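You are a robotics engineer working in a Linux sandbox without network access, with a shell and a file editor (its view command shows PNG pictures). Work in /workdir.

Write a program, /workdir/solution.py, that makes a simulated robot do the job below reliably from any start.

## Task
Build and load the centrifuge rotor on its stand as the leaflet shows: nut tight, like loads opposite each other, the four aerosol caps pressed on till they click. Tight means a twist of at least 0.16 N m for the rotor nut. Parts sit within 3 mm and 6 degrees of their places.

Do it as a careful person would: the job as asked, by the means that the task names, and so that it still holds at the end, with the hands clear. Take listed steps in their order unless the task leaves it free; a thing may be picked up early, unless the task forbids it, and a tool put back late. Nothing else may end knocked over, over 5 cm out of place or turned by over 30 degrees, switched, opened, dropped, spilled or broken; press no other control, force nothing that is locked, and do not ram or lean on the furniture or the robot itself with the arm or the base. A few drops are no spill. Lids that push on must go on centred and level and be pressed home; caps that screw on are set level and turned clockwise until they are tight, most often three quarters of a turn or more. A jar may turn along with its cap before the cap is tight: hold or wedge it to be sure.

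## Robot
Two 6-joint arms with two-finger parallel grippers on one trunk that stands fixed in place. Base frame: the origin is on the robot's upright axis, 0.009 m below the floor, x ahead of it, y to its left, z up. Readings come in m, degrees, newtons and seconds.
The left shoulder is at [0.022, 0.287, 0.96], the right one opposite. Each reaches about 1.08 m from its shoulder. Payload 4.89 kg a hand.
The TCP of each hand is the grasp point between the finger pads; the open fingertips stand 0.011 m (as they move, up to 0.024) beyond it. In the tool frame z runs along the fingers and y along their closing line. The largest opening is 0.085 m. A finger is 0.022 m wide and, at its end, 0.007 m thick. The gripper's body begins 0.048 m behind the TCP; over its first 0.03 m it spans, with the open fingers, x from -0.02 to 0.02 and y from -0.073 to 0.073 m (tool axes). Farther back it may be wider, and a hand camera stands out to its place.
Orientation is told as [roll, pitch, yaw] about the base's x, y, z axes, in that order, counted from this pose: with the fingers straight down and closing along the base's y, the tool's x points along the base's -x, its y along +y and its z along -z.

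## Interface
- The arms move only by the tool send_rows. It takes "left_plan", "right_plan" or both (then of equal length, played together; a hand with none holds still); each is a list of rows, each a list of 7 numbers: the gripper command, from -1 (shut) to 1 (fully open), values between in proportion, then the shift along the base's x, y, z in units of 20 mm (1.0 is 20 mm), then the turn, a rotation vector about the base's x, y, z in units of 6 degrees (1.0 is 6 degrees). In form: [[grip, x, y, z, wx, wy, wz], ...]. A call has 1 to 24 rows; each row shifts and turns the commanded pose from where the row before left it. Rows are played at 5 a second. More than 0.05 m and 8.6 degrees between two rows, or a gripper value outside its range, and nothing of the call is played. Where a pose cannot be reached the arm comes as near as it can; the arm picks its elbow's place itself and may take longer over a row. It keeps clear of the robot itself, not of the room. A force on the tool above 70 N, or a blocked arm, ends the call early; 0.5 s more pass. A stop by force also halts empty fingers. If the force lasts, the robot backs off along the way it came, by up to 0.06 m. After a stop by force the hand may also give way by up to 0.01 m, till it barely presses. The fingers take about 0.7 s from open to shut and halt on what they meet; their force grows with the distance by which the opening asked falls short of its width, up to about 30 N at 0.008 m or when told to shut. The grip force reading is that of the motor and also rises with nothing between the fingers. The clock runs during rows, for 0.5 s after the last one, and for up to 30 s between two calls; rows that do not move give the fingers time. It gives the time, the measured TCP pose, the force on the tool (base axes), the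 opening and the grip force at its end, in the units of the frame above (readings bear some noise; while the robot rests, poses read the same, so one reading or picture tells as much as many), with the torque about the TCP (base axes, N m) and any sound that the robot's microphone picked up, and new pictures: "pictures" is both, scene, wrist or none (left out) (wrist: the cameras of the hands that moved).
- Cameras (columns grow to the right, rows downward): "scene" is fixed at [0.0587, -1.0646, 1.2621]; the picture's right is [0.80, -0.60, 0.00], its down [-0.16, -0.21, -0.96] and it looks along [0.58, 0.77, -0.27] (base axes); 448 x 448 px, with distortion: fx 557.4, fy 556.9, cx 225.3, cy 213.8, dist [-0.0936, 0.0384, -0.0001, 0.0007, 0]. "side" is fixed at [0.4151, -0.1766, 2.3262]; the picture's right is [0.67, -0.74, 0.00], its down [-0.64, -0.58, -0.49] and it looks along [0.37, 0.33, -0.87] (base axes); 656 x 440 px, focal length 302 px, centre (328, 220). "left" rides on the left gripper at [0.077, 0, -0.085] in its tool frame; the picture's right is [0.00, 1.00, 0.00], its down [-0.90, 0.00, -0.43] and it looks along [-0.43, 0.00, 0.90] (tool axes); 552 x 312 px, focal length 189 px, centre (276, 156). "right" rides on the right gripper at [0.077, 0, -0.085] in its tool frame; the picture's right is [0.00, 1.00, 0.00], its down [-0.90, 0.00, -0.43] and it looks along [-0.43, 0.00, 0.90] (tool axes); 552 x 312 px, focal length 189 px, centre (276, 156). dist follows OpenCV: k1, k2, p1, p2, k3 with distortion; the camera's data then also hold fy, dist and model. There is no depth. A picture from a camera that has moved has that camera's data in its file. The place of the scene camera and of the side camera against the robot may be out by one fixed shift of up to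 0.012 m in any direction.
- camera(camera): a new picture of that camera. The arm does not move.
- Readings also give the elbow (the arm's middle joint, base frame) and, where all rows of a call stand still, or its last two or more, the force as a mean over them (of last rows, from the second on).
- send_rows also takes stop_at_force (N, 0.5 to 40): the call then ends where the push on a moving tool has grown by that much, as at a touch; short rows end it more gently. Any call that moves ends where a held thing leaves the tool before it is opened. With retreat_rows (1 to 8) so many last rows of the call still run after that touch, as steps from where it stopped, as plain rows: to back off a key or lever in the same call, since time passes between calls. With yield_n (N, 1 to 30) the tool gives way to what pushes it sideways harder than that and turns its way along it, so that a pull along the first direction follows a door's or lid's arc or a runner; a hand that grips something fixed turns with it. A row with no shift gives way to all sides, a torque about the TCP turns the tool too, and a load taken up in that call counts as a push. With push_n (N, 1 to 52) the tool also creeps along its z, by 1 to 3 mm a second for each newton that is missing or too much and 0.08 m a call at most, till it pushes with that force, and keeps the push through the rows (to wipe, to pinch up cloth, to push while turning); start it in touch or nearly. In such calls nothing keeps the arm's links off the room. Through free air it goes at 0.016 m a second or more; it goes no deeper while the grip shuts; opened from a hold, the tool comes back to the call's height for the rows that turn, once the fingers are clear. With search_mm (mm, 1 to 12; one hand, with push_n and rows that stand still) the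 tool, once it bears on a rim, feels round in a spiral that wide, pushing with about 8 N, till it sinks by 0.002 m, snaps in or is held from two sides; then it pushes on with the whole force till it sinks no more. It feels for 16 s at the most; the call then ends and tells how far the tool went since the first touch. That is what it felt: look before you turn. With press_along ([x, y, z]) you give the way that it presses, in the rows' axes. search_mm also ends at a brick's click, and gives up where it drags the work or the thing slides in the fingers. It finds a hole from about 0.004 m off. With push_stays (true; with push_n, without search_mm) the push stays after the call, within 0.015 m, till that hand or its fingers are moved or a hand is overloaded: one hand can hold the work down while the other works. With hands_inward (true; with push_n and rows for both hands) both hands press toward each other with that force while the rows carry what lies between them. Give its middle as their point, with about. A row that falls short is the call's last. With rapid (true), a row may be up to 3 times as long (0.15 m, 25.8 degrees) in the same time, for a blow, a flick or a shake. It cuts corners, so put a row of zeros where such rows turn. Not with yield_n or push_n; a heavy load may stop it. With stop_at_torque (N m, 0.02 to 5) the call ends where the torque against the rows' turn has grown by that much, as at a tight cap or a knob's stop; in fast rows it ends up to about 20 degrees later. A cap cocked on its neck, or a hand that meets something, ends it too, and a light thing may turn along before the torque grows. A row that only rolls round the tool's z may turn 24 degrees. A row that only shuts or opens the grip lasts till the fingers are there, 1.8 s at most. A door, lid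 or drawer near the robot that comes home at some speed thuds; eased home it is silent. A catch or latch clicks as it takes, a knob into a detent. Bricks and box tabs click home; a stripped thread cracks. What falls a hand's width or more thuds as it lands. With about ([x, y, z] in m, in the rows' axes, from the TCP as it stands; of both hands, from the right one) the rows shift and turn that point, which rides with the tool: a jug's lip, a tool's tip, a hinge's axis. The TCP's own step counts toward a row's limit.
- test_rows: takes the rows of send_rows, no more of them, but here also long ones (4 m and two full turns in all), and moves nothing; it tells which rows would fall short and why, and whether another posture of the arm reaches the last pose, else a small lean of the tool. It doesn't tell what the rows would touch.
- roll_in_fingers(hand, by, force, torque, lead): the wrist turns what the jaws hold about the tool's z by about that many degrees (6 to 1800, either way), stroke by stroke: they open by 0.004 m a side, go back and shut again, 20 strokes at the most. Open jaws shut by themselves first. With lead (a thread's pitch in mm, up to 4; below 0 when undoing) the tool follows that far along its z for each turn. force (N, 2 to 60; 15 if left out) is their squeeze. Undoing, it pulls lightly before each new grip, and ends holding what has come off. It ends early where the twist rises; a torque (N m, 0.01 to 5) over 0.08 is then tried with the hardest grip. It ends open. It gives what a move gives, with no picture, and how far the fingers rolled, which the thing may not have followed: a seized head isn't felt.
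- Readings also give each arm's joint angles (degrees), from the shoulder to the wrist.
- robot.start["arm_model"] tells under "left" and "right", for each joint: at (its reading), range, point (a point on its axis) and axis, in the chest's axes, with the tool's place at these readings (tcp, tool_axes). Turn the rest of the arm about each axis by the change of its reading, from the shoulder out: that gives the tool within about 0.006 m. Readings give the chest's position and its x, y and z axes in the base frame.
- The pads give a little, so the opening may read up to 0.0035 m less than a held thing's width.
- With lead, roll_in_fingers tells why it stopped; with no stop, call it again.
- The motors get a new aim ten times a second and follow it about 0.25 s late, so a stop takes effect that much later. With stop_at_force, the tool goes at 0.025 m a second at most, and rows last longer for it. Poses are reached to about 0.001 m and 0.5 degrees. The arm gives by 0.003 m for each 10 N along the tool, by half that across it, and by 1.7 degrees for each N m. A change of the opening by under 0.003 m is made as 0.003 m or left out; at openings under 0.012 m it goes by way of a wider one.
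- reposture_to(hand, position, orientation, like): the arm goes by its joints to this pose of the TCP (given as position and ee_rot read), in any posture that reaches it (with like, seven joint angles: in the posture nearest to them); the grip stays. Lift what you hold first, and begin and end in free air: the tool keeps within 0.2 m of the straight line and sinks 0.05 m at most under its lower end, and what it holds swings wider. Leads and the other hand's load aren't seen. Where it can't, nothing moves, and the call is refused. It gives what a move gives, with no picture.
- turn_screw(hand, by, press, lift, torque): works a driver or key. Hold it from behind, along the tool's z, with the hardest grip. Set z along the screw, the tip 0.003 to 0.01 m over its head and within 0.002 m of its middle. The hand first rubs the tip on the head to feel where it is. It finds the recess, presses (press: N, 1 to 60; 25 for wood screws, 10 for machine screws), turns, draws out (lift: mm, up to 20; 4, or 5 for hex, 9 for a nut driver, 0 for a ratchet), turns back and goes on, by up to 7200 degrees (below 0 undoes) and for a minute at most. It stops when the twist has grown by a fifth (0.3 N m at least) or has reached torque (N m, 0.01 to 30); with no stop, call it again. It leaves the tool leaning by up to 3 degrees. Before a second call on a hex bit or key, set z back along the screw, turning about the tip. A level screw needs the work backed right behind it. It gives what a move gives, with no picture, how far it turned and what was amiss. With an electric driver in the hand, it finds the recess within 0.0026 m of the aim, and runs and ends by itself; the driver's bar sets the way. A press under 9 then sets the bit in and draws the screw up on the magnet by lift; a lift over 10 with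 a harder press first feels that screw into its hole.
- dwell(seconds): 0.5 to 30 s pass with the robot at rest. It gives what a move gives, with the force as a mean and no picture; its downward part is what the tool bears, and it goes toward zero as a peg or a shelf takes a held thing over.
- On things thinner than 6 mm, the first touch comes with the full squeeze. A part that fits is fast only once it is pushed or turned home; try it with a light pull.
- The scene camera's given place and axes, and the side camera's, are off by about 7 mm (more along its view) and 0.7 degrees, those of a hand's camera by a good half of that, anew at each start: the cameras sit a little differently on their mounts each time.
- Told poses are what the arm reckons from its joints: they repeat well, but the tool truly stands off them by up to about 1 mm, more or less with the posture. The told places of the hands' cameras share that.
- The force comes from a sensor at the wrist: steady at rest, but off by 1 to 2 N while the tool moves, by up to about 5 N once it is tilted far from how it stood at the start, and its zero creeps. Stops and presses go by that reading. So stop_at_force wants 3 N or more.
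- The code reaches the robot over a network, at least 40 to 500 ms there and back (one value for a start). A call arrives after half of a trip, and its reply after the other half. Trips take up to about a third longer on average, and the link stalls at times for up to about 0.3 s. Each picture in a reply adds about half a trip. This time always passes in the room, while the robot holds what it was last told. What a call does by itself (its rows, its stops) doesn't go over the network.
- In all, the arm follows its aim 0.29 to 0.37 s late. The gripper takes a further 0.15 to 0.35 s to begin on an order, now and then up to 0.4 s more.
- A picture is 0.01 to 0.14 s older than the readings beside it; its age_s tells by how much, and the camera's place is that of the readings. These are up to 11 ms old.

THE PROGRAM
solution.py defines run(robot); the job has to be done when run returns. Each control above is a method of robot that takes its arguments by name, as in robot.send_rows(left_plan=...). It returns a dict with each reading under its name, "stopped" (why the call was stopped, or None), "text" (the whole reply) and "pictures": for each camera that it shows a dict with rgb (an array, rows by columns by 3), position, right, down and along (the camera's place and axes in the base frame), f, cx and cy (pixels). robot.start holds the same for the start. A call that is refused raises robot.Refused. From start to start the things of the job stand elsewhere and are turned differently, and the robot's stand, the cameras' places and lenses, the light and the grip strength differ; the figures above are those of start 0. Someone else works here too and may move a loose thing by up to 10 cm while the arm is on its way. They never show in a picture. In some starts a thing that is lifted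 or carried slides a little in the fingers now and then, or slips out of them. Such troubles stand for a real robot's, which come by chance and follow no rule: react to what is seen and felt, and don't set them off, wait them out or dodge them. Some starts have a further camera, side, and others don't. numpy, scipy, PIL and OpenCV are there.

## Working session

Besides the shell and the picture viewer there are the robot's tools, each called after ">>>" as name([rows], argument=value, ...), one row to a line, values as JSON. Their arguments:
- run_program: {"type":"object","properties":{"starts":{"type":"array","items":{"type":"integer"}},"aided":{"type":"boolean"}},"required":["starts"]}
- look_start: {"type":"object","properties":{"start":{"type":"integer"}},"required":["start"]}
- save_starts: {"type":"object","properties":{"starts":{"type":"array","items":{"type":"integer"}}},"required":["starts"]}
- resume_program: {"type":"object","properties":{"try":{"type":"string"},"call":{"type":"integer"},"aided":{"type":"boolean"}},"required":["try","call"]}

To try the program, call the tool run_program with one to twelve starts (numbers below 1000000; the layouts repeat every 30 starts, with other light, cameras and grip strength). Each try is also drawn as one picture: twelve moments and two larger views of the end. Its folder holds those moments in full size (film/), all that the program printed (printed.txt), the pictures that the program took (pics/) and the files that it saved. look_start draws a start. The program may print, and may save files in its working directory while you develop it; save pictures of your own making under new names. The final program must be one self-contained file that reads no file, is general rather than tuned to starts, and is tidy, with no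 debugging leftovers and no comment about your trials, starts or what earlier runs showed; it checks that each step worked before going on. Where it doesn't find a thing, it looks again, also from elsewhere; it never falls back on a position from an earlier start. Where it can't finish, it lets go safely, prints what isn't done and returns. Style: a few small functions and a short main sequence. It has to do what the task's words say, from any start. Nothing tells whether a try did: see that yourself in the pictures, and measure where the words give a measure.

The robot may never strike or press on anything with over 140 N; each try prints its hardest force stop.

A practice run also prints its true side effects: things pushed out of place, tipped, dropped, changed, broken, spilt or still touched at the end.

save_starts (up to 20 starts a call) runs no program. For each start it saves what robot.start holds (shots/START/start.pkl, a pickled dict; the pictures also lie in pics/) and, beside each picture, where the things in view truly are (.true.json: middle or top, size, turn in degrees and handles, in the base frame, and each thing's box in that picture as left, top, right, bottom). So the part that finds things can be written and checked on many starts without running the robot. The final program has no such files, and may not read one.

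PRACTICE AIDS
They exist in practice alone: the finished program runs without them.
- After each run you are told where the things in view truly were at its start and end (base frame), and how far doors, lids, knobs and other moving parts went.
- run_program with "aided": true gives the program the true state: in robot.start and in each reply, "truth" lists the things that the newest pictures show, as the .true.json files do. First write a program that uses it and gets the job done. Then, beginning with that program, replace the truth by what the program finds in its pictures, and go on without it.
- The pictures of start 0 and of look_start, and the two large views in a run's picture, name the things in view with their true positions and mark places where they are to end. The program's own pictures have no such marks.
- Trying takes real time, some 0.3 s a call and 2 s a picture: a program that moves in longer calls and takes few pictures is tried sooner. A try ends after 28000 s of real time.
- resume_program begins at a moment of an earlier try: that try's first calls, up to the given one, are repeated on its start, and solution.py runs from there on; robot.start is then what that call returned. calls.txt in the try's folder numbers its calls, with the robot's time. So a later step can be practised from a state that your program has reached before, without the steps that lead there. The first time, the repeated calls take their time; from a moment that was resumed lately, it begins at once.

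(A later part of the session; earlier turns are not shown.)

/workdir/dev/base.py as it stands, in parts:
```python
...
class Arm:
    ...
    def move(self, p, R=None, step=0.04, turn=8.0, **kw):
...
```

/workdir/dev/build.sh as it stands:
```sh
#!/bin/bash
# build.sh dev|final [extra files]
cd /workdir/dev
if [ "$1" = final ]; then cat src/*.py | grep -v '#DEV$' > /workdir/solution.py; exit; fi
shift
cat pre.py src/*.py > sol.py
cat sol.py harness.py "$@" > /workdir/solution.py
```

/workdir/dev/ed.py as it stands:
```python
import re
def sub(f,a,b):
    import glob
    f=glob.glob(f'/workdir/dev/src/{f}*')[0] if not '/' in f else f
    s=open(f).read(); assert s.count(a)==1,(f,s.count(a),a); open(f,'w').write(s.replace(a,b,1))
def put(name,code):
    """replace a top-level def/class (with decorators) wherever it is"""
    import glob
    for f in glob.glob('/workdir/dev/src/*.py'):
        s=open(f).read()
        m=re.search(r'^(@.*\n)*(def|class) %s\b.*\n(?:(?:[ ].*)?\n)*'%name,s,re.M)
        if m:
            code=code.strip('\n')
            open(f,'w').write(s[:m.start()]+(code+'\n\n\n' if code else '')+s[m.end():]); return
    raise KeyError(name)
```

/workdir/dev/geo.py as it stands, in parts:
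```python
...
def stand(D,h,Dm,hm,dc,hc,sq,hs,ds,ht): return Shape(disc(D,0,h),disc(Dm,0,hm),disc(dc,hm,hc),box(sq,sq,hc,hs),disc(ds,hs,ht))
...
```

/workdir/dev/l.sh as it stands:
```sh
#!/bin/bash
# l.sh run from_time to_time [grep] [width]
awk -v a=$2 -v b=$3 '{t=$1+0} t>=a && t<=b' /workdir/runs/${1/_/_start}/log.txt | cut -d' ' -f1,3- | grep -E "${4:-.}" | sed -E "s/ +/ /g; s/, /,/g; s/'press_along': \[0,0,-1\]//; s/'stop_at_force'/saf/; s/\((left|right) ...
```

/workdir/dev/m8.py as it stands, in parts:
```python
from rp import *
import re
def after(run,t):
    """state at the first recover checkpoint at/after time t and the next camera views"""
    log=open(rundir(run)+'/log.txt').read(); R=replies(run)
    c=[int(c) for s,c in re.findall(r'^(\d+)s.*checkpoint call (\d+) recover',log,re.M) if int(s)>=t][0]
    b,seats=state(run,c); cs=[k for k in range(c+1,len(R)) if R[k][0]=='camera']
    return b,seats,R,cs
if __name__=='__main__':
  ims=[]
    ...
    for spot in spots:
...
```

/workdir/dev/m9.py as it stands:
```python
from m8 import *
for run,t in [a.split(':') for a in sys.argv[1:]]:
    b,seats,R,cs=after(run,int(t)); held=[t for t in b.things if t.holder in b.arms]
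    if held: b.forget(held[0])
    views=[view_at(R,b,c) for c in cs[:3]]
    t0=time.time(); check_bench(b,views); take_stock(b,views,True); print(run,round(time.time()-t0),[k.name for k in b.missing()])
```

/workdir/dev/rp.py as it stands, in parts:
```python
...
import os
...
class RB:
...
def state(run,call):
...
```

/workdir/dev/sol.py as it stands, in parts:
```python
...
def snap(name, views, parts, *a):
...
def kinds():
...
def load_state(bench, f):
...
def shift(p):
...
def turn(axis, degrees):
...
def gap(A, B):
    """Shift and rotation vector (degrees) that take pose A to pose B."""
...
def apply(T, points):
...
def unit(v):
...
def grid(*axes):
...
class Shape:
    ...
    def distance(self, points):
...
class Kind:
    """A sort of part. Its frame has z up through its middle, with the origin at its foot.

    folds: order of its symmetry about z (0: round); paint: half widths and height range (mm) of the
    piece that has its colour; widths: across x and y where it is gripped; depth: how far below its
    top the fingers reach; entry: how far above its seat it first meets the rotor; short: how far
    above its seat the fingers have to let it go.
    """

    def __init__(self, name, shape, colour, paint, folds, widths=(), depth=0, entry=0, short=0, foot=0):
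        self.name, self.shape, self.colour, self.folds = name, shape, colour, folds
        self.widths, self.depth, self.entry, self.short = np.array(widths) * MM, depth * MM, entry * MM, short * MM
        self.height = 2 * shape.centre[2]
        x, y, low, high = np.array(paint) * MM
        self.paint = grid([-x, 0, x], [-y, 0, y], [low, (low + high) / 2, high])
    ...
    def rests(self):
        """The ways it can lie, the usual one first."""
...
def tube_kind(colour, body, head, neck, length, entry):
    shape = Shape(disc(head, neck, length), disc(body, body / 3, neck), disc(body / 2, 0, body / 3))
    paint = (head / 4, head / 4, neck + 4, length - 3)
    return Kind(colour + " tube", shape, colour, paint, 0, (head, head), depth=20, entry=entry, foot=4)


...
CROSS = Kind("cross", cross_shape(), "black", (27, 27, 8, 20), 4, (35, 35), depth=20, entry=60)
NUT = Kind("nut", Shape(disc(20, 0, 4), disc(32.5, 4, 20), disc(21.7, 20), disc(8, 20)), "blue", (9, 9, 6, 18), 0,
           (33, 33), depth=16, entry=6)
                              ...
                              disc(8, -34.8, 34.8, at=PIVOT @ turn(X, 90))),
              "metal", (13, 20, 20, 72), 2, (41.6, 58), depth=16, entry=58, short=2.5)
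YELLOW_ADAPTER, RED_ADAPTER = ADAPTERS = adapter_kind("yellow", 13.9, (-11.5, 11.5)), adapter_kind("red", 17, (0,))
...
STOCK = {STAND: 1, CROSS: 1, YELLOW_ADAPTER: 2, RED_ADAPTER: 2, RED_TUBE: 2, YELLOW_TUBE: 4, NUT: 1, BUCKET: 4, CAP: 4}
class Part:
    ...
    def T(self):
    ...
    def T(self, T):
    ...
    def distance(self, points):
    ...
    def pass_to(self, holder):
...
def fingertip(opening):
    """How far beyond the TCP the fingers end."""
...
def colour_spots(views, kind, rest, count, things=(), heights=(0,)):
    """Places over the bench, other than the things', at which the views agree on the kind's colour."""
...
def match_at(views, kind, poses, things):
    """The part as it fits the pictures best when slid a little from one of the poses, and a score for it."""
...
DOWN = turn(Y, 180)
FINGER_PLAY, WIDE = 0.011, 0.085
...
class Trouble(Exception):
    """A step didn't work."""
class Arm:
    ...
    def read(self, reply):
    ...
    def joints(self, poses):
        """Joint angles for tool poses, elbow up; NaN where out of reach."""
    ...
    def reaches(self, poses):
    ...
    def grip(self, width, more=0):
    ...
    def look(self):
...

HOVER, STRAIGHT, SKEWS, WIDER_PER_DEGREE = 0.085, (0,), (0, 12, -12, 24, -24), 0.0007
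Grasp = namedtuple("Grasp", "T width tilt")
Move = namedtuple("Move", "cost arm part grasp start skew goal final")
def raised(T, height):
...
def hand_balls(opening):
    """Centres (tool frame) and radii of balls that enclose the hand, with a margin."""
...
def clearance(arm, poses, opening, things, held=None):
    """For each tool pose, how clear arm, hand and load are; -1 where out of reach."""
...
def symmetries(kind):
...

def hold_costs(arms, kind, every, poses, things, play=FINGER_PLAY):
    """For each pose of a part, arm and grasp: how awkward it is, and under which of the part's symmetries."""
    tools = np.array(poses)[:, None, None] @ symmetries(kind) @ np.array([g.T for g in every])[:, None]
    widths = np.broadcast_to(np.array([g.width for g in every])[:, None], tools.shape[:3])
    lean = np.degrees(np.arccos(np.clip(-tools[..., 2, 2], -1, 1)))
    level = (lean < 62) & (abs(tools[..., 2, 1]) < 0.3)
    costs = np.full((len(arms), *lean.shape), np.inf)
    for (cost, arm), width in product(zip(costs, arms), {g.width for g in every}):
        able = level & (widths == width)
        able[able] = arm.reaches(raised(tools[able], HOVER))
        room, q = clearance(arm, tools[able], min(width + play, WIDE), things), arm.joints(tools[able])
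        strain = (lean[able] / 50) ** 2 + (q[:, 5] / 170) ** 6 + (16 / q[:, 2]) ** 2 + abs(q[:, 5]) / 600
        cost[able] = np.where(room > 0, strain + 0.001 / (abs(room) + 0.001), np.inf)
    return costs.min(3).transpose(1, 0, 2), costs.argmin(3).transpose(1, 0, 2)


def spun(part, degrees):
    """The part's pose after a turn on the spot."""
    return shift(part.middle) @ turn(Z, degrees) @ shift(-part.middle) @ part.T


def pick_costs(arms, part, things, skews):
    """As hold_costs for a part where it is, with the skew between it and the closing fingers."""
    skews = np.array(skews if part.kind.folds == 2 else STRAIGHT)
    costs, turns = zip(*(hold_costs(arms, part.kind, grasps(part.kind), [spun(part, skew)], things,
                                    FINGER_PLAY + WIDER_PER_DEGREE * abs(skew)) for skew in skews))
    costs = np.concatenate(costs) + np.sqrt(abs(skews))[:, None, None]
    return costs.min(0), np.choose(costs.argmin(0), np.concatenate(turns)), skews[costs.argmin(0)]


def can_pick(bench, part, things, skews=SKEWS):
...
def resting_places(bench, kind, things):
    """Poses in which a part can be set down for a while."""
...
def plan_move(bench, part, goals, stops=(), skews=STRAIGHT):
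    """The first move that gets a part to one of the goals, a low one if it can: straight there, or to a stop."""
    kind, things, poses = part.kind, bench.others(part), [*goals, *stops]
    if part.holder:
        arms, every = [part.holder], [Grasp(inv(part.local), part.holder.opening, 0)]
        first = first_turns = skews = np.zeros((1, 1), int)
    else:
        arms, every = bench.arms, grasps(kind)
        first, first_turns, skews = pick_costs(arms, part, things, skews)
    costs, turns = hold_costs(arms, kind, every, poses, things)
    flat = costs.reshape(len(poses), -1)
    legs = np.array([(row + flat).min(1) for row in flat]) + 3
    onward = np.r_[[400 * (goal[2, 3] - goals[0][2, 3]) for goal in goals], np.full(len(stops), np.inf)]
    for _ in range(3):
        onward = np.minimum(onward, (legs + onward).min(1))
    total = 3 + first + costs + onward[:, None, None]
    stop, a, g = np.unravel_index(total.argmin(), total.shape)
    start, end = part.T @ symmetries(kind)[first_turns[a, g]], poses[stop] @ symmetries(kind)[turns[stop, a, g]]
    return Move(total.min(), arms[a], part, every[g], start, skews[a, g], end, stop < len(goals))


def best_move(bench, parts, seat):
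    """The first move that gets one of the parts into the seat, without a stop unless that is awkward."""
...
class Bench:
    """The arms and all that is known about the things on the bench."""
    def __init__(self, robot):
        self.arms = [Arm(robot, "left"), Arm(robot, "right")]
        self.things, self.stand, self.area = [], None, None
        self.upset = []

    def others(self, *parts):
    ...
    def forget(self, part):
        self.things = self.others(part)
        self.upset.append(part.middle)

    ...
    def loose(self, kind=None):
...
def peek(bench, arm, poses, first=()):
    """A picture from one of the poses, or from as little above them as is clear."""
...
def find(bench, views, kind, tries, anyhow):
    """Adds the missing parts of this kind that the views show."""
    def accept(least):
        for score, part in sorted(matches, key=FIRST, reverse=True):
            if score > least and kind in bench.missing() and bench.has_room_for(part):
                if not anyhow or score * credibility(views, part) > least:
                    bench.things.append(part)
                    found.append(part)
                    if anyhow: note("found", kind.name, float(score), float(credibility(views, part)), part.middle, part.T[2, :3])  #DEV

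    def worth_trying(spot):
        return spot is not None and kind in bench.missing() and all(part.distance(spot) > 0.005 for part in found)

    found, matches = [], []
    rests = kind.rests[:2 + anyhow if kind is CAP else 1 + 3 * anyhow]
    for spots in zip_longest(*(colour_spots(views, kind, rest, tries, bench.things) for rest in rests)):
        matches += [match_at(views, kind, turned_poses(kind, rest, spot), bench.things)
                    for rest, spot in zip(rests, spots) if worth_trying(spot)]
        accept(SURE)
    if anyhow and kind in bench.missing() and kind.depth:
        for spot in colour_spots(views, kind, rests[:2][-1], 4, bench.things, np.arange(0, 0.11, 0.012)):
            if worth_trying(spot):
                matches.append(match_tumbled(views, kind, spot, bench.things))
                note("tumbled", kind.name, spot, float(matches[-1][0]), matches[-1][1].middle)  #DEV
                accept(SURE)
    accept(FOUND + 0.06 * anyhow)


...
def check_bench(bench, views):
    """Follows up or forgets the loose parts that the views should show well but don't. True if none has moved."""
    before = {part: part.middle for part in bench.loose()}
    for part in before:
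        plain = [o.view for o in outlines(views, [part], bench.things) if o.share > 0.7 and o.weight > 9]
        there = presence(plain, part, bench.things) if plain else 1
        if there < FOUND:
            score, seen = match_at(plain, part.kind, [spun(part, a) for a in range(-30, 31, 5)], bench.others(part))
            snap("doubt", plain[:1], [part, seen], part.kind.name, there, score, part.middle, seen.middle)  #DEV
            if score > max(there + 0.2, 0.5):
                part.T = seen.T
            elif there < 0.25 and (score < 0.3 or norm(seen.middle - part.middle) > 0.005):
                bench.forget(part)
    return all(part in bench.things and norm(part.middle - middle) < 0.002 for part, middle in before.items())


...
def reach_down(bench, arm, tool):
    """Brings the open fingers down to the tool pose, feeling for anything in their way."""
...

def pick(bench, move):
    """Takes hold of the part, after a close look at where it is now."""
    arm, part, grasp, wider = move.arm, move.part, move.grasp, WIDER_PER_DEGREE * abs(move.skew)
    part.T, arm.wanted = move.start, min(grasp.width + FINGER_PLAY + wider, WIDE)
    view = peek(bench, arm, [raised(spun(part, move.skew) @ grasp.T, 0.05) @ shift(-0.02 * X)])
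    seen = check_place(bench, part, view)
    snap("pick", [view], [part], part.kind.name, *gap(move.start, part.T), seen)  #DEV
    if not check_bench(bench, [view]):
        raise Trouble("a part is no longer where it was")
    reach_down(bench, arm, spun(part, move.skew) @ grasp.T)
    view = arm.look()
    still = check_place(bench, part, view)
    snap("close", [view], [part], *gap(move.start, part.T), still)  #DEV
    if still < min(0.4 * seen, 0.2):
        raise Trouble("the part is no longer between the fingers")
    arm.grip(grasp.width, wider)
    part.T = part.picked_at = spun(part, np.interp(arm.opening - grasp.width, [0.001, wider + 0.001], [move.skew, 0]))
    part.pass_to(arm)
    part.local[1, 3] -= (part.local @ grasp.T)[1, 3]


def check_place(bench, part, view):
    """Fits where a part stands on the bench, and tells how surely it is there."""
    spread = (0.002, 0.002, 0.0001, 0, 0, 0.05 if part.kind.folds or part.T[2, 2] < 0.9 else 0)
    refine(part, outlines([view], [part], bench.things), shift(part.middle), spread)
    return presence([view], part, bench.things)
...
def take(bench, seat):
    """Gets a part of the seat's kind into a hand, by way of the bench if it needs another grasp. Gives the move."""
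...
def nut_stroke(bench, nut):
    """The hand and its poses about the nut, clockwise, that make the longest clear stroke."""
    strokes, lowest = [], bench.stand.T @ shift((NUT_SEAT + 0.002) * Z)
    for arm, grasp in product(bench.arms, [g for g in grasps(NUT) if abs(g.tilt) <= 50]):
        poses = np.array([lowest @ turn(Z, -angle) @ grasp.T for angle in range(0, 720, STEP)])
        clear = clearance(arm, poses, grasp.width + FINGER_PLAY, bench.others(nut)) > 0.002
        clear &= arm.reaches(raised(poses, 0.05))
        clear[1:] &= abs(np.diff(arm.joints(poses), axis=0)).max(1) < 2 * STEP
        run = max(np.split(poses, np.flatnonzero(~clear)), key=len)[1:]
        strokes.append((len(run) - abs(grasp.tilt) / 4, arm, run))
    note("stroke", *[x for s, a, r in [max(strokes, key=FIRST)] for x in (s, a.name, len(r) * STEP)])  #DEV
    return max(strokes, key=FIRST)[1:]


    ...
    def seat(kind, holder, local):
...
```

View /tmp/a.png

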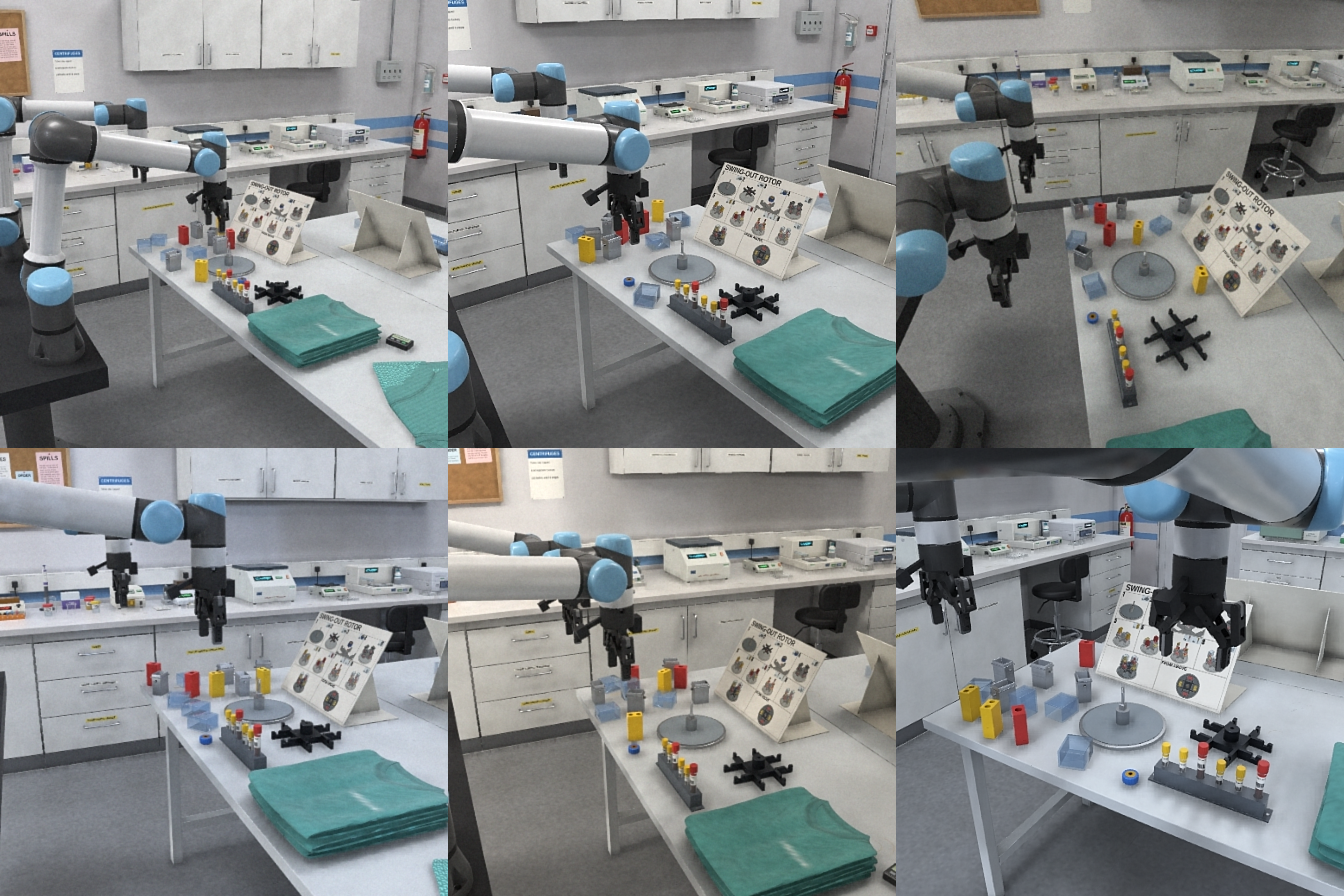

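```bash
cd /workdir/dev && python3 - <<'E'
from ed import *
sub('7_','''        self.upset = []
''','''        self.upset, self.last_seen = [], {}
''')
sub('7_','''        self.things = self.others(part)
        self.upset''','''        self.things, self.last_seen[part.kind] = self.others(part), part.middle
        self.upset''')
sub('7_','''        for spot in colour_spots(views, kind, rests[:2][-1], 4, bench.things, np.arange(0, 0.11, 0.012)):
''','''        spots = colour_spots(views, kind, rests[:2][-1], tries, bench.things, np.arange(0, 0.11, 0.012))
        for spot in sorted(spots, key=lambda spot: norm((spot - bench.last_seen.get(kind, spot))[:2]))[:4]:
''')
E
./build.sh dev; python3 m9.py 012_42:456 012_42:429 012_43:536 012_44:462 012_45:861 012_63:360 012_63:612
```

```text
[1] doubt cap 0.386 0.775 [782.7 197.8  21.1] [780.4 197.8  21.1]
tumbled bucket [900. 235.  20.] 0.794 [914.1 220.5  32.5]
found bucket 0.794 1 [914.1 220.5  32.5] [  0.6 982.1 188.3]
012_42 9 []
found bucket 0.79 1 [896.2 208.2  37. ] [   0.    0. 1000.]
012_42 1 []
found red adapter 0.773 1 [970.  105.2  14.4] [-1000.     0.     0.]
mouth red adapter [970.  105.2  14.4] -0.414
012_43 1 []
found bucket 0.671 1 [1073.8  291.3   37. ] [   0.    0. 1000.]
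012_44 1 []
found cap 0.834 1 [860.7 284.2  29. ] [   0. 1000.    0.]
mouth cap [860.7 284.2  29. ] 0
012_45 0 []
found bucket 0.766 1 [910.  519.3  37. ] [   0.    0. 1000.]
012_63 1 []
found yellow tube 0.723 1 [884.8  65.9   7.6] [-999.8    0.    17.5]
012_63 0 []
```

```bash
cd /workdir/dev && ./l.sh 012_45 845 930 '' 170 | grep -v ' #' | head -40
```

```text
849s [116] swing [-0.3 0.8 0. ] [-0.0,1.9,0.9] now 2.03 0.534
849s [117] seated cap 0.386
849s == checkpoint call 382 cap
849s plan cap 5.55 left (58,-50,0) [913.7 313.4 21.1] [792.7 72.2 81.1] True
853s [118] pick cap [ 0.6 -0.2 0. ] [ 0. 0. 284.1] 0.885
856s [119] close [1.7 0. 0. ] [ 0. 0. 256.6] 0.505
861s !! TROUBLE the part slipped out of the fingers
861s == checkpoint call 389 recover
871s match cap 0.47 [861.3 284.6 34.5] [ 0. 0. 1000.]
871s match cap 0.46 [858.1 277.2 37.9] [-999.2 -18.6 34.5]
871s match cap 0.83 [860.7 284.2 29. ] [ 0. 1000. 0.]
871s mouth cap [860.7 284.2 29. ] 0
871s [120] again []
874s mouth cap [860.7 284.2 29. ] -0.936
874s == checkpoint call 398 cap
874s plan cap 5.29 left (42,-40,0) [893.9 275. 29. ] [792.7 72.2 81.1] True
876s [121] pick cap [ 0.8 -0.7 0. ] [ 0. 0. -446.] 0.865
880s [122] close [ 0.1 -0.5 0. ] [ -0. 0. -393.] 0.438
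891s hold 0.88 [-0.9 0.6 -0.1] [0.0,0.9,0.0] 0.8 [-1.3 0.6 -0.2] [0.0,0.1,0.1] 
891s [123] held
891s [124] swing [ 0.9 -2.2 -0. ] [-0.0,-3.3,0.3] now -1.05 0.422
897s lowered [ 0. -0.4 5.8] [-0.1,0.1,0.2]
902s eased [-0.2 -0.8 0.2] [-0.3,-0.2,1.8]
912s [125] swing [ 0.3 -0. -0. ] [0.0,0.1,0.9] now -0.96 0.586
912s [126] seated cap 0.732
912s == checkpoint call 418 cap
912s !! TROUBLE no hand can get at the cap
912s == checkpoint call 418 recover
925s [127] again []
925s == checkpoint call 425 cap
925s !! TROUBLE no hand can get at the cap
925s == checkpoint call 425 recover
925s == checkpoint call 425 cap
925s !! TROUBLE no hand can get at the cap
925s == checkpoint call 425 recover
925s == checkpoint call 425 cap
925s !! TROUBLE no hand can get at the cap
925s == checkpoint call 425 recover
925s == checkpoint call 425 cap
925s !! TROUBLE no hand can get at the cap
```

```bash
cd /workdir/dev && python3 - <<'E'
from ed import *
sub('2_','''    piece that has its colour; widths: across x and y where it is gripped; depth: how far below its
    top the fingers reach; entry: how far above its seat it first meets the rotor; short: how far
    above its seat the fingers have to let it go.''','''    piece that has its colour; widths: across x and y at its top and, if they differ, lower down;
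    depth: how far below its top the fingers reach; entry: how far above its seat it first meets the
    rotor; short: how far above its seat the fingers have to let it go.''')
sub('2_','2, (41.6, 58), depth=16','2, (41.6, 58, 35.3, 51.2), depth=16')
sub('2_','(head, head), depth=20','(head, head, body, body), depth=20')
sub('6_','''HOVER, STRAIGHT, SKEWS, WIDER_PER_DEGREE = 0.085, (0,), (0, 12, -12, 24, -24), 0.0007
Grasp = namedtuple("Grasp", "T width tilt")''','''HOVER, PADS = 0.085, 0.012 * Z
STRAIGHT, SKEWS, WIDER_PER_DEGREE = (0,), (0, 14, -14, 28, -28), 0.0007
Grasp = namedtuple("Grasp", "T width tilt cost")''')
put('grasps','''
def top_grasps(kind, yaws):
    """Tool poses in the part's frame that take it deep at its top, with every lean about the closing line."""
    for yaw, tilt in product(yaws, range(-70, 71, 10)):
        width, lean = kind.widths[int(yaw == 0)], turn(Y, -tilt)
        frame = shift((kind.height - kind.depth + 0.011 * abs(lean[0]).sum()) * Z) @ turn(Z, yaw)
        yield Grasp(frame @ lean @ DOWN @ shift((0.011 - fingertip(width)) * Z), width, tilt, 0)


def tip_grasps(kind, yaws):
    """The same with the fingertips, from all round: at its top, middle and foot, and end to end."""
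    levels = (kind.height - 0.009, kind.widths), (0.42 * kind.height, kind.widths[-2:]), (0.012, kind.widths[-2:])
    holds = [(shift(height * Z) @ turn(Z, yaw), widths[int(yaw == 0)]) for height, widths in levels for yaw in yaws]
    holds.append((shift(kind.shape.centre) @ turn(X, 90), kind.height))
    for (frame, width), tilt in product(holds, range(-160, 181, 20)):
        cos, sin = np.cos(np.radians(tilt)), np.sin(np.radians(tilt))
        inset = min(0.007, (kind.widths.min() / 2 - 0.0015) / (abs(cos) + abs(sin)))
        contact = [np.sign(round(cos * sin, 3)) * (inset - 0.011), 0, fingertip(width) - inset]
        yield Grasp(frame @ turn(Y, -tilt) @ DOWN @ inv(shift(contact)), width, tilt, 0.5)


@lru_cache(None)
def grasps(kind):
    """Those grasps in which nothing but the pads touches the part."""
    def fits(grasp):
        pads = grid(np.linspace(-0.012, 0.012, 9), np.array([-0.5, 0.5]) * (grasp.width + 0.002),
                    fingertip(grasp.width) - np.arange(-0.001, 0.04, 0.003))
        centres, radii = hand_balls(grasp.width + 0.003)
        return (grasp.width < 0.075 and kind.shape.distance(apply(grasp.T, pads)).min() > 0
                and (kind.shape.distance(apply(grasp.T, centres)) > radii - 0.003).all())

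    yaws = range(0, 90, 15) if kind is CROSS else (0, 90) if kind.folds else (0,)
    return [*top_grasps(kind, yaws), *(() if kind is CROSS else filter(fits, tip_grasps(kind, yaws)))]
''')
put('hold_costs','''
def spun(poses, point, degrees):
    """The poses after a turn about the upright through a point that is given in their own frame."""
    moved = poses @ shift(point)
    moved[..., :3, :3] = turn(Z, degrees)[:3, :3] @ moved[..., :3, :3]
    return moved @ shift(-point)


def hold_costs(arms, kind, every, poses, things, skew=0):
    """For each pose of a part, arm and grasp: how awkward it is, and under which of the part's symmetries."""
    tools = np.array(poses)[:, None, None] @ symmetries(kind) @ np.array([g.T for g in every])[:, None]
    tools, play = spun(tools, PADS, skew), FINGER_PLAY + WIDER_PER_DEGREE * abs(skew)
    widths, surcharges = np.array([(g.width, g.cost) for g in every]).T[..., None]
    lean, sideways = np.degrees(np.arccos(np.clip(-tools[..., 2, 2], -1, 1))), abs(tools[..., 2, 1])
    fair = (lean < 62) & (sideways < (0.75 if kind.folds else 0.3)) & (widths + play < WIDE + 0.006)
    costs = np.full((len(arms), *lean.shape), np.inf)
    for (cost, arm), width in product(zip(costs, arms), {g.width for g in every}):
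        able = fair & (widths == width)
        able[able] = arm.reaches(raised(tools[able], HOVER))
        able[able] = clearance(arm, raised(tools[able], 0.035), min(width + play, WIDE), things) > 0
        room, q = clearance(arm, tools[able], min(width + play, WIDE), things), arm.joints(tools[able])
        strain = (lean[able] / 50) ** 2 + (q[:, 5] / 170) ** 6 + (16 / q[:, 2]) ** 2 + abs(q[:, 5]) / 600
        cost[able] = np.where(room > 0, strain + 0.001 / (abs(room) + 0.001), np.inf)
    costs += surcharges + sideways
    return costs.min(3).transpose(1, 0, 2), costs.argmin(3).transpose(1, 0, 2)
''')
sub('6_','''def spun(part, degrees):
    """The part's pose after a turn on the spot."""
    return shift(part.middle) @ turn(Z, degrees) @ shift(-part.middle) @ part.T


''','')
put('pick_costs','''
def pick_costs(arms, part, things, skews):
    """As hold_costs for a part where it is, with the skew between it and the closing fingers."""
    costs, turns = zip(*(hold_costs(arms, part.kind, grasps(part.kind), [part.T], things, skew) for skew in skews))
    costs = np.concatenate(costs) + np.sqrt(np.abs(skews))[:, None, None]
    return costs.min(0), np.choose(costs.argmin(0), np.concatenate(turns)), np.take(skews, costs.argmin(0))
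''')
sub('6_','part.holder.opening, 0)]','part.holder.opening, 0, 0)]')
sub('7_','''            score, seen = match_at(plain, part.kind, [spun(part, a) for a in range(-30, 31, 5)], bench.others(part))
''','''            poses = [spun(part.T, part.shape.centre, angle) for angle in range(-30, 31, 5)]
            score, seen = match_at(plain, part.kind, poses, bench.others(part))
''')
put('pick','''
def pick(bench, move):
    """Takes hold of the part, after a close look at where it is now."""
    def tool(skew=move.skew):
        return spun(part.T @ grasp.T, PADS, skew)

    arm, part, grasp, wider = move.arm, move.part, move.grasp, WIDER_PER_DEGREE * abs(move.skew)
    part.T, arm.wanted = move.start, min(grasp.width + FINGER_PLAY + wider, WIDE)
    view = peek(bench, arm, [raised(tool(), 0.05) @ shift(-0.02 * X)])
    seen = check_place(bench, part, view)
    snap("pick", [view], [part], part.kind.name, *gap(move.start, part.T), seen)  #DEV
    if not check_bench(bench, [view]):
        raise Trouble("a part is no longer where it was")
    reach_down(bench, arm, tool())
    view = arm.look()
    still = check_place(bench, part, view)
    snap("close", [view], [part], *gap(move.start, part.T), still)  #DEV
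    if still < min(0.4 * seen, 0.2):
        raise Trouble("the part is no longer between the fingers")
    arm.grip(grasp.width, wider)
    followed = np.interp(arm.opening - grasp.width, [0.001, wider + 0.001], [move.skew, 0])
    part.T = part.picked_at = tool(followed) @ inv(grasp.T)
    part.pass_to(arm)
    part.local[1, 3] -= (part.local @ grasp.T)[1, 3]
''')
sub('8_','[g for g in grasps(NUT) if abs(g.tilt) <= 50]','[g for g in top_grasps(NUT, [0]) if abs(g.tilt) <= 50]')
E
./build.sh dev; cat > t_drop.py <<'E'
from rp import *
import re
sol.note=lambda *a:None
print({k.name:len(grasps(k)) for k in STOCK if k.depth})
rng=np.random.default_rng(int(sys.argv[1])); res={}
for run in sorted(glob.glob('/workdir/runs/012_*')):
    cks=sorted(glob.glob(run+'/ck*.pkl'))
    for f in rng.choice(cks,int(sys.argv[2])):
        b=Bench(RB(int(run.split('start')[1]))); seats=load_state(b,f)
        if b.ckname not in kinds(): continue
        kind=kinds()[b.ckname]; seat=[s for s in seats if s not in b.things][0]
        if not b.loose(kind) or seat.kind is not kind: continue
        part=rng.choice(b.loose(kind)); others=b.others(part)
        p=part.middle+(b.stand.middle-part.middle)*rng.uniform(0,.6)+rng.normal(0,.06 if kind in TUBES else .03,3)
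        if p[0]<.58 or p[1]>.6: continue
        rest=kind.rests[1 if kind in TUBES else rng.integers(len(kind.rests))]
        part.T=shift(p*[1,1,0])@turn(Z,rng.uniform(0,360))@rest
        for i in range(100):
            pts=apply(part.T,part.shape.points); hit=[t for t in others if t.distance(pts).min()<0]
            if not hit: break
            part.T=shift(0.002*unit((part.middle-hit[0].middle)*[1,1,0]))@part.T
        else: continue
        t0=time.time()
        r='straight' if can_pick(b,part,b.things,STRAIGHT) else 'skew' if can_pick(b,part,b.things) else 'room' if can_pick(b,part,b.others(*b.loose())) else 'NONE'
        if r=='straight':
            try: m=best_move(b,[part],seat); r='direct' if m.final else 'stops%d'%(m.cost//7)
            except Trouble: r='NOPLAN'
        res.setdefault(kind.name,Counter())[r]+=1
        if r.isupper() or time.time()-t0>15: print(r,run[-2:],f[-8:-4],kind.name,(part.middle*1000).round(),part.T[:3,2].round(2),(b.stand.middle*1000).round()[:2],round(time.time()-t0))
for k,v in res.items(): print(k,dict(v))
E
time python3 t_drop.py 0 14
```

```text
{'cross': 90, 'yellow adapter': 114, 'red adapter': 114, 'red tube': 62, 'yellow tube': 68, 'nut': 87, 'bucket': 112, 'cap': 130}
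NONE 37 0312 red tube [ 767. -196.    9.] [ 0.32 -0.95  0.02] [839.  56.] 0
NONE 40 0218 red adapter [967.  16.  42.] [ 0.  0. -1.] [825.   8.] 0
NONE 40 0218 red adapter [965.   3.  22.] [-0.54  0.84  0.  ] [825.   8.] 0
NONE 42 0212 bucket [1150.  463.   37.] [0. 0. 1.] [849.  33.] 0
NOPLAN 42 0056 nut [ 833. -110.   10.] [ 0.  0. -1.] [849.  33.] 4
NONE 46 0257 yellow tube [ 674. -262.    8.] [0.05 1.   0.02] [804.  -1.] 0
NONE 63 0223 yellow adapter [1007.  148.   22.] [0.86 0.52 0.  ] [883. 209.] 0
cap {'direct': 7, 'stops1': 20}
yellow tube {'skew': 6, 'stops1': 8, 'direct': 7, 'NONE': 1}
red adapter {'direct': 7, 'stops1': 7, 'NONE': 2, 'skew': 3}
bucket {'direct': 16, 'stops2': 3, 'stops1': 16, 'room': 4, 'NONE': 1, 'skew': 1}
cross {'direct': 9}
nut {'stops1': 3, 'direct': 1, 'NOPLAN': 1}
red tube {'stops1': 9, 'NONE': 1, 'direct': 5}
yellow adapter {'stops1': 3, 'direct': 3, 'NONE': 1, 'skew': 1}
real	2m6.360s
user	2m5.745s
sys	0m0.535s
```

```bash
cd /workdir/dev && cat > t12.py <<'E'
from rp import *
b,seats=state('012_42',56); nut=b.loose(NUT)[0]
nut.T=shift([.833,-.110,0])@NUT.rests[2]
G=grasps(NUT); th=b.others(nut)
def show(c): return sorted({(round(G[g].width*1000),G[g].tilt,G[g].cost) for g in np.flatnonzero(np.isfinite(c).reshape(-1,len(G)).any(0))})
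print(show(pick_costs(b.arms,nut,th,STRAIGHT)[0]))
P=resting_places(b,NUT,th); c,_=hold_costs(b.arms,NUT,G,P,th); z=np.array([p[2,2] for p in P]).round()
for v in (1,0,-1): print(v,show(c[z==v]))
E
python3 t12.py
```

```text
[(33, -160, 0.5), (33, 160, 0.5), (33, 180, 0.5)]
1 [(33, -60, 0), (33, -50, 0), (33, -40, 0), (33, -30, 0), (33, -20, 0), (33, -20, 0.5), (33, -10, 0), (33, 0, 0), (33, 0, 0.5), (33, 10, 0), (33, 20, 0), (33, 20, 0.5), (33, 30, 0), (33, 40, 0)]
0 [(20, -160, 0.5), (20, -140, 0.5), (20, -120, 0.5), (20, -100, 0.5), (20, -80, 0.5), (20, -60, 0.5), (20, -40, 0.5), (20, -20, 0.5), (20, 0, 0.5), (20, 20, 0.5), (20, 40, 0.5), (20, 60, 0.5), (20, 80, 0.5), (20, 100, 0.5), (20, 120, 0.5), (20, 140, 0.5), (20, 160, 0.5), (20, 180, 0.5), (33, -140, 0.5), (33, -120, 0.5), (33, -100, 0.5), (33, -80, 0.5), (33, -70, 0), (33, -60, 0), (33, -60, 0.5), (33, -50, 0), (33, -40, 0.5), (33, 30, 0), (33, 40, 0), (33, 40, 0.5), (33, 50, 0), (33, 60, 0), (33, 60, 0.5), (33, 70, 0), (33, 80, 0.5), (33, 100, 0.5), (33, 120, 0.5), (33, 140, 0.5)]
-1 [(33, -160, 0.5), (33, 160, 0.5), (33, 180, 0.5)]
```

```bash
cd /workdir/dev && python3 - <<'E'
from ed import *
sub('6_','''    levels = (kind.height - 0.009, kind.widths), (0.42 * kind.height, kind.widths[-2:]), (0.012, kind.widths[-2:])
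''','''    levels = [(kind.height - 0.009, kind.widths), *((share * kind.height, kind.widths[-2:]) for share in (0.42, 0.13))]
''')
import glob,re
for f in sorted(glob.glob('../runs/012_*/log.txt')):
    s=open(f).read(); i=s.find(' cap\n')
    m=re.search(r'checkpoint call \d+ cap',s)
    if not m: continue
    out=[]
    for l in s[m.start():].split('\n'):
        if 'checkpoint' in l: out.append('|'+l.split()[-1][0])
        if '] swing' in l: out.append('%.1f'%float(l.split('now ')[1].split()[0]))
        if ' eased' in l: out.append('e')
        if ' plan cap' in l and 'True' in l: out.append(re.search(r'\((\d+, -?\d+)',l)[1].replace(' ','')+':')
    print(f[-10:-8],' '.join(out)[:330])
E
```

```text
35 |c 58,10: 0.9 e -0.4 |c 58,-50: -0.3 2.9 |c 58,-50: 0.3 e 2.4 |c 58,50: -0.8 e 2.5 |l 5.5 -6.6 2.2 1.7 1.9 -2.7 -0.2 -2.3 1.8 -2.4 0.2 -2.0
37 |c 58,10: -2.6 e -2.5 |c 58,-50: -2.5 e -1.5 |c 58,-50: 0.7 2.2 |c 58,50: -1.4 e -1.4 |l -6.4 -2.4 1.5 -0.9 -2.8 0.3 2.4 -2.0 -0.6 0.2 2.1 -1.9
40 |c 58,30: -1.5 e -1.0 |c 58,-50: 3.5 e 1.4 |c 58,-50: -1.3 e -0.4 |c 58,40: 2.4 1.9 |l -5.6 3.0 -1.4 1.7 -3.0 1.9 -2.3 2.8 -2.6 1.9 -2.3 -0.2
41 |c 58,10: -3.0 -2.6 |c 58,60: 1.2 -0.1 |c 58,-50: 1.5 2.1 |c 58,50: -0.7 -1.6 |l -5.8 2.7 3.0 -1.9 -2.7 -0.8 -1.8 -2.1 0.3 -0.4 -2.2 -2.1
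43 |c 58,20: -0.8 -1.4 |c 58,40: -0.0 2.2 |c 58,60: -0.8 -0.6 |c 58,50: 2.1 3.5 |l -2.8 5.1 -2.7 2.5 -2.7 -2.0 1.9 -0.8 1.2 -2.7 2.2 0.1
44 |c 58,30: |r |c 58,30: -3.1 -1.1 |c 58,-50: |r |c 58,-50: 3.3 e 3.4 |c 58,60: 2.4 3.0 |c 58,60: 2.4 1.8 |l -3.6 3.5 2.2 2.3 |r |l -3.9 3.3 2.4 2.2 |r |l -4.0 3.4 2.6 2.1 |r |l -4.0 3.4 2.6 1.9 |r |l -4.0 3.6 2.6 1.8 |r |l -3.9 3.2 2.3 1.7 |r |l -3.9 3.3 2.4 1.6 |r |l -4.1 3.2 2.6 1.7
45 |c 58,40: 1.6 e 2.6 |c 58,30: 0.1 e 2.0 |c 58,-50: |r |c 42,-40: -1.1 e -1.0 |c |r |c |r |c |r |c |r |c |r |c |r |c |r |c
46 |c 58,20: -1.8 e -2.6 |c 58,-50: 0.0 e 0.8 |c 58,30: -2.5 -3.6 |c 58,50: 0.1 e -0.5 |l -6.4 2.2 -2.7 -1.9 -1.6 -2.4 0.9 -1.9
49 |c 58,30: -2.8 -2.4 |c 58,50: |r |c 58,60: 0.9 e -4.3 |c 58,40: -2.4 e -2.1 |c 58,60: -0.9 0.5 |l -6.5 2.6 -2.0 -0.5 -2.4 2.2 -2.3 -1.9
59 |c 58,20: -1.4 -2.1 |c 42,10: -1.1 -2.0 |c 58,-50: 2.4 3.5 |c 58,50: 0.8 2.0 |l -3.6 -2.5 2.4 2.2 -0.5 -2.9 2.3 1.0 -1.1 1.5 2.2 1.7
```

```bash
cd /workdir/dev && ls ../runs/012_start44 | grep -v -E "^(snap|ck)"; ls ../runs/012_start44/film; cat lv.py summ.py | head -60; cat ../runs/012_start44/printed.txt | head; ./l.sh 012_46 880 970 '' 190 | tail -32
```

```text
calls.txt
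film
film.png
log.txt
pics
printed.txt
replies.pkl
solution.py
00_0s.png
01_40s.png
02_95s.png
03_143s.png
04_209s.png
05_292s.png
06_417s.png
07_584s.png
08_806s.png
09_946s.png
10_1107s.png
11_1278s.png
from t_find import *
import re,os
class RB:
    def __init__(s,k): s.start=pickle.load(open(f'/workdir/shots/{k%30}/start.pkl','rb'))
def rundir(run): return min(glob.glob(f'/workdir/runs/{run.replace("_","_start")}*'),key=len)
def state(run,call):
    d=rundir(run); b=Bench(RB(int(run.split('_')[1]))); f=[f for f in sorted(glob.glob(d+'/ck*.pkl')) if int(f[-8:-4])<=call][-1]
    return b,load_state(b,f)
def view_at(run,b,call):
    """the picture taken by camera call number `call`"""
    d=rundir(run); L=[re.search(r'#(\d+) ([lr])\d+ .*?\[([-\d. ]+)\] (\[.*?\]) F .* o ([\d.e-]+)',l) for l in open(d+'/log.txt')]; L=[m for m in L if m]
    prev=[m for m in L if int(m[1])<call]; n=call-1-len(prev)
    f=[f for f in sorted(glob.glob(d+'/pics/*.png')) if not os.path.basename(f).startswith('000')][n]; j=json.load(open(f[:-3]+'json'))
    h='left' if 'left' in f else 'right'; m=[m for m in prev if m[2]==h[0]][-1]; a=b.arms[h=='right']
    a.read({h+'_opening':float(m[5]),h+'_force':[0]*3,h+'_moment':[0]*3,h+'_position':np.array(m[3].split(),float)/1000,h+'_ee_rot':eval(m[4]),'text':''})
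    j['rgb']=cv2.imread(f)[...,::-1].copy(); return View(a,j)
import json,glob,pickle,sys
for s in range(30):
    d=pickle.load(open(f'shots/{s}/start.pkl','rb'))
    th={}
    for f in glob.glob(f'shots/{s}/pics/*.true.json'):
        for t in json.load(open(f))['things']:
            th[(t['name'],tuple(t.get('centre',t.get('top',[]))))]=t
    print('==',s,list(d['pictures']),d['left_position'],d['right_position'],d['left_ee_rot'],d['pictures']['scene']['position'],d['pictures']['left']['f'],d['pictures']['left']['rgb'].shape,d['pictures']['scene']['rgb'].shape, d['chest position'])
    if s<int(sys.argv[1]):
      for k in sorted(th):
        t=th[k]; print('   ',{a:b for a,b in t.items() if a!='box'})
Gave up: no hand can get at a cap. Not done: levelling
891s [124] swing [-0.6 -0.7 -0.3] [-0.0,1.4,0.3] now 2.18 0.711
891s [125] swing [-0.4 -0.4 -0.2] [0.1,0.9,0.4] now -2.73 0.784
891s [126] swing [-0. 0.2 -0.1] [0.0,-1.4,-0.0] now -1.91 0.631
896s #403 l21 [ 479.8 519.8 1078.2] [0.0,0.0,0.1] F [0.4,-0.6,0.3] o 0.0853 0 
903s #404 r23 [866.9 -16.6 928.9] [-6.3,-9.8,79.9] F [-0.6,0.5,-0.5] o 0.0527 0 
906s #405 r1 {saf: 4} [866.9 -16.5 894.5] [-6.3,-9.8,79.9] F [0.1,1.2,0.4] o 0.0527 0.1 
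908s #406 r1 [866.9 -16.5 894.6] [-6.3,-9.8,79.9] F [0.3,1.0,2.8] o 0.0428 32.1 
910s #407 r6 [876.3 -18.1 894.1] [1.2,-9.8,78.7] F [-0.1,0.0,-0.1] o 0.0428 32.6 
912s #408 r1 [876.3 -18.1 894.2] [1.2,-9.8,78.7] F [-0.1,0.5,0.2] o 0.0535 0.1 
913s #409 r3 [874.3 -10.3 940.3] [1.2,-9.8,78.6] F [-0.3,1.1,0.0] o 0.0535 0.1 
919s #411 r23 [ 480.4 -519.6 1079. ] [0.1,0.0,0.0] F [0.2,1.0,0.8] o 0.0535 0 
924s #412 l21 [818.3 71.6 927.4] [-2.0,-0.3,-11.5] F [-0.6,-0.5,0.2] o 0.0532 0.1 
926s #413 l1 {saf: 4} [818.1 71.8 892.4] [-2.1,-0.3,-11.4] F [0.0,-1.0,-0.1] o 0.0532 0 
929s #414 l1 [818.1 71.7 892.6] [-2.1,-0.3,-11.4] F [0.0,-0.7,0.2] o 0.0428 32.5 
930s #415 l3 [818.3 67.3 892.8] [1.0,0.0,-11.4] F [-1.3,0.3,0.5] o 0.0428 32 
932s #416 l1 [818.2 67.2 892.5] [1.0,-0.1,-11.4] F [-0.5,0.2,0.3] o 0.0535 0.2 
933s #417 l3 [828.3 65.2 936.9] [1.1,0.0,-11.4] F [-0.3,-0.1,-0.1] o 0.0535 0.1 
939s #419 l21 [ 480.7 519.9 1078.3] [0.0,-0.2,-0.1] F [-0.4,-0.4,0.4] o 0.0535 0.1 
944s #420 r20 [790.9 -68.4 927.1] [-2.9,0.0,-10.6] F [-0.1,0.5,0.4] o 0.0535 0 
946s #421 r1 {saf: 4} [790.6 -68.9 892.2] [-2.6,0.0,-10.7] F [-1.0,0.5,0.6] o 0.0535 0 
948s #422 r1 [790.6 -69. 892.5] [-2.6,-0.1,-10.7] F [-1.1,0.7,0.8] o 0.0428 32.4 
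950s #423 r3 [789.5 -74. 892.6] [1.0,-0.1,-10.7] F [-1.8,0.9,0.3] o 0.0428 32.9 
951s #424 r1 [789.6 -74. 892.6] [1.0,-0.1,-10.7] F [-1.4,1.1,0.1] o 0.0535 0 
953s #425 r3 [798.9 -75.8 937.9] [1.0,-0.1,-10.7] F [-0.1,1.4,0.0] o 0.0535 0.1 
956s #427 r10 [801.2 -6.4 994.6] [-0.1,-22.5,64.4] F [0.0,0.3,-0.1] o 0.0853 0 
959s #429 r9 [797.3 -0.1 995. ] [0.1,-22.6,-5.6] F [0.1,0.8,0.2] o 0.0853 0 
959s [127] swing [-0.3 0.6 -0.1] [-0.0,-2.8,-0.2] now -1.61 0.731
959s [128] swing [ 1. -0.1 0.1] [0.0,-1.2,0.3] now -2.38 0.756
959s [129] swing [ 0.5 0.2 -0. ] [-0.0,-0.3,-0.1] now 0.949 0.673
959s [130] swing [ 0.5 -0.6 -0.1] [0.0,0.0,0.2] now -1.87 0.681
965s #431 r22 [ 479.6 -519.6 1079. ] [0.1,-0.3,0.1] F [0.2,0.8,-0.1] o 0.0853 0 
965s END maxrss 239
```

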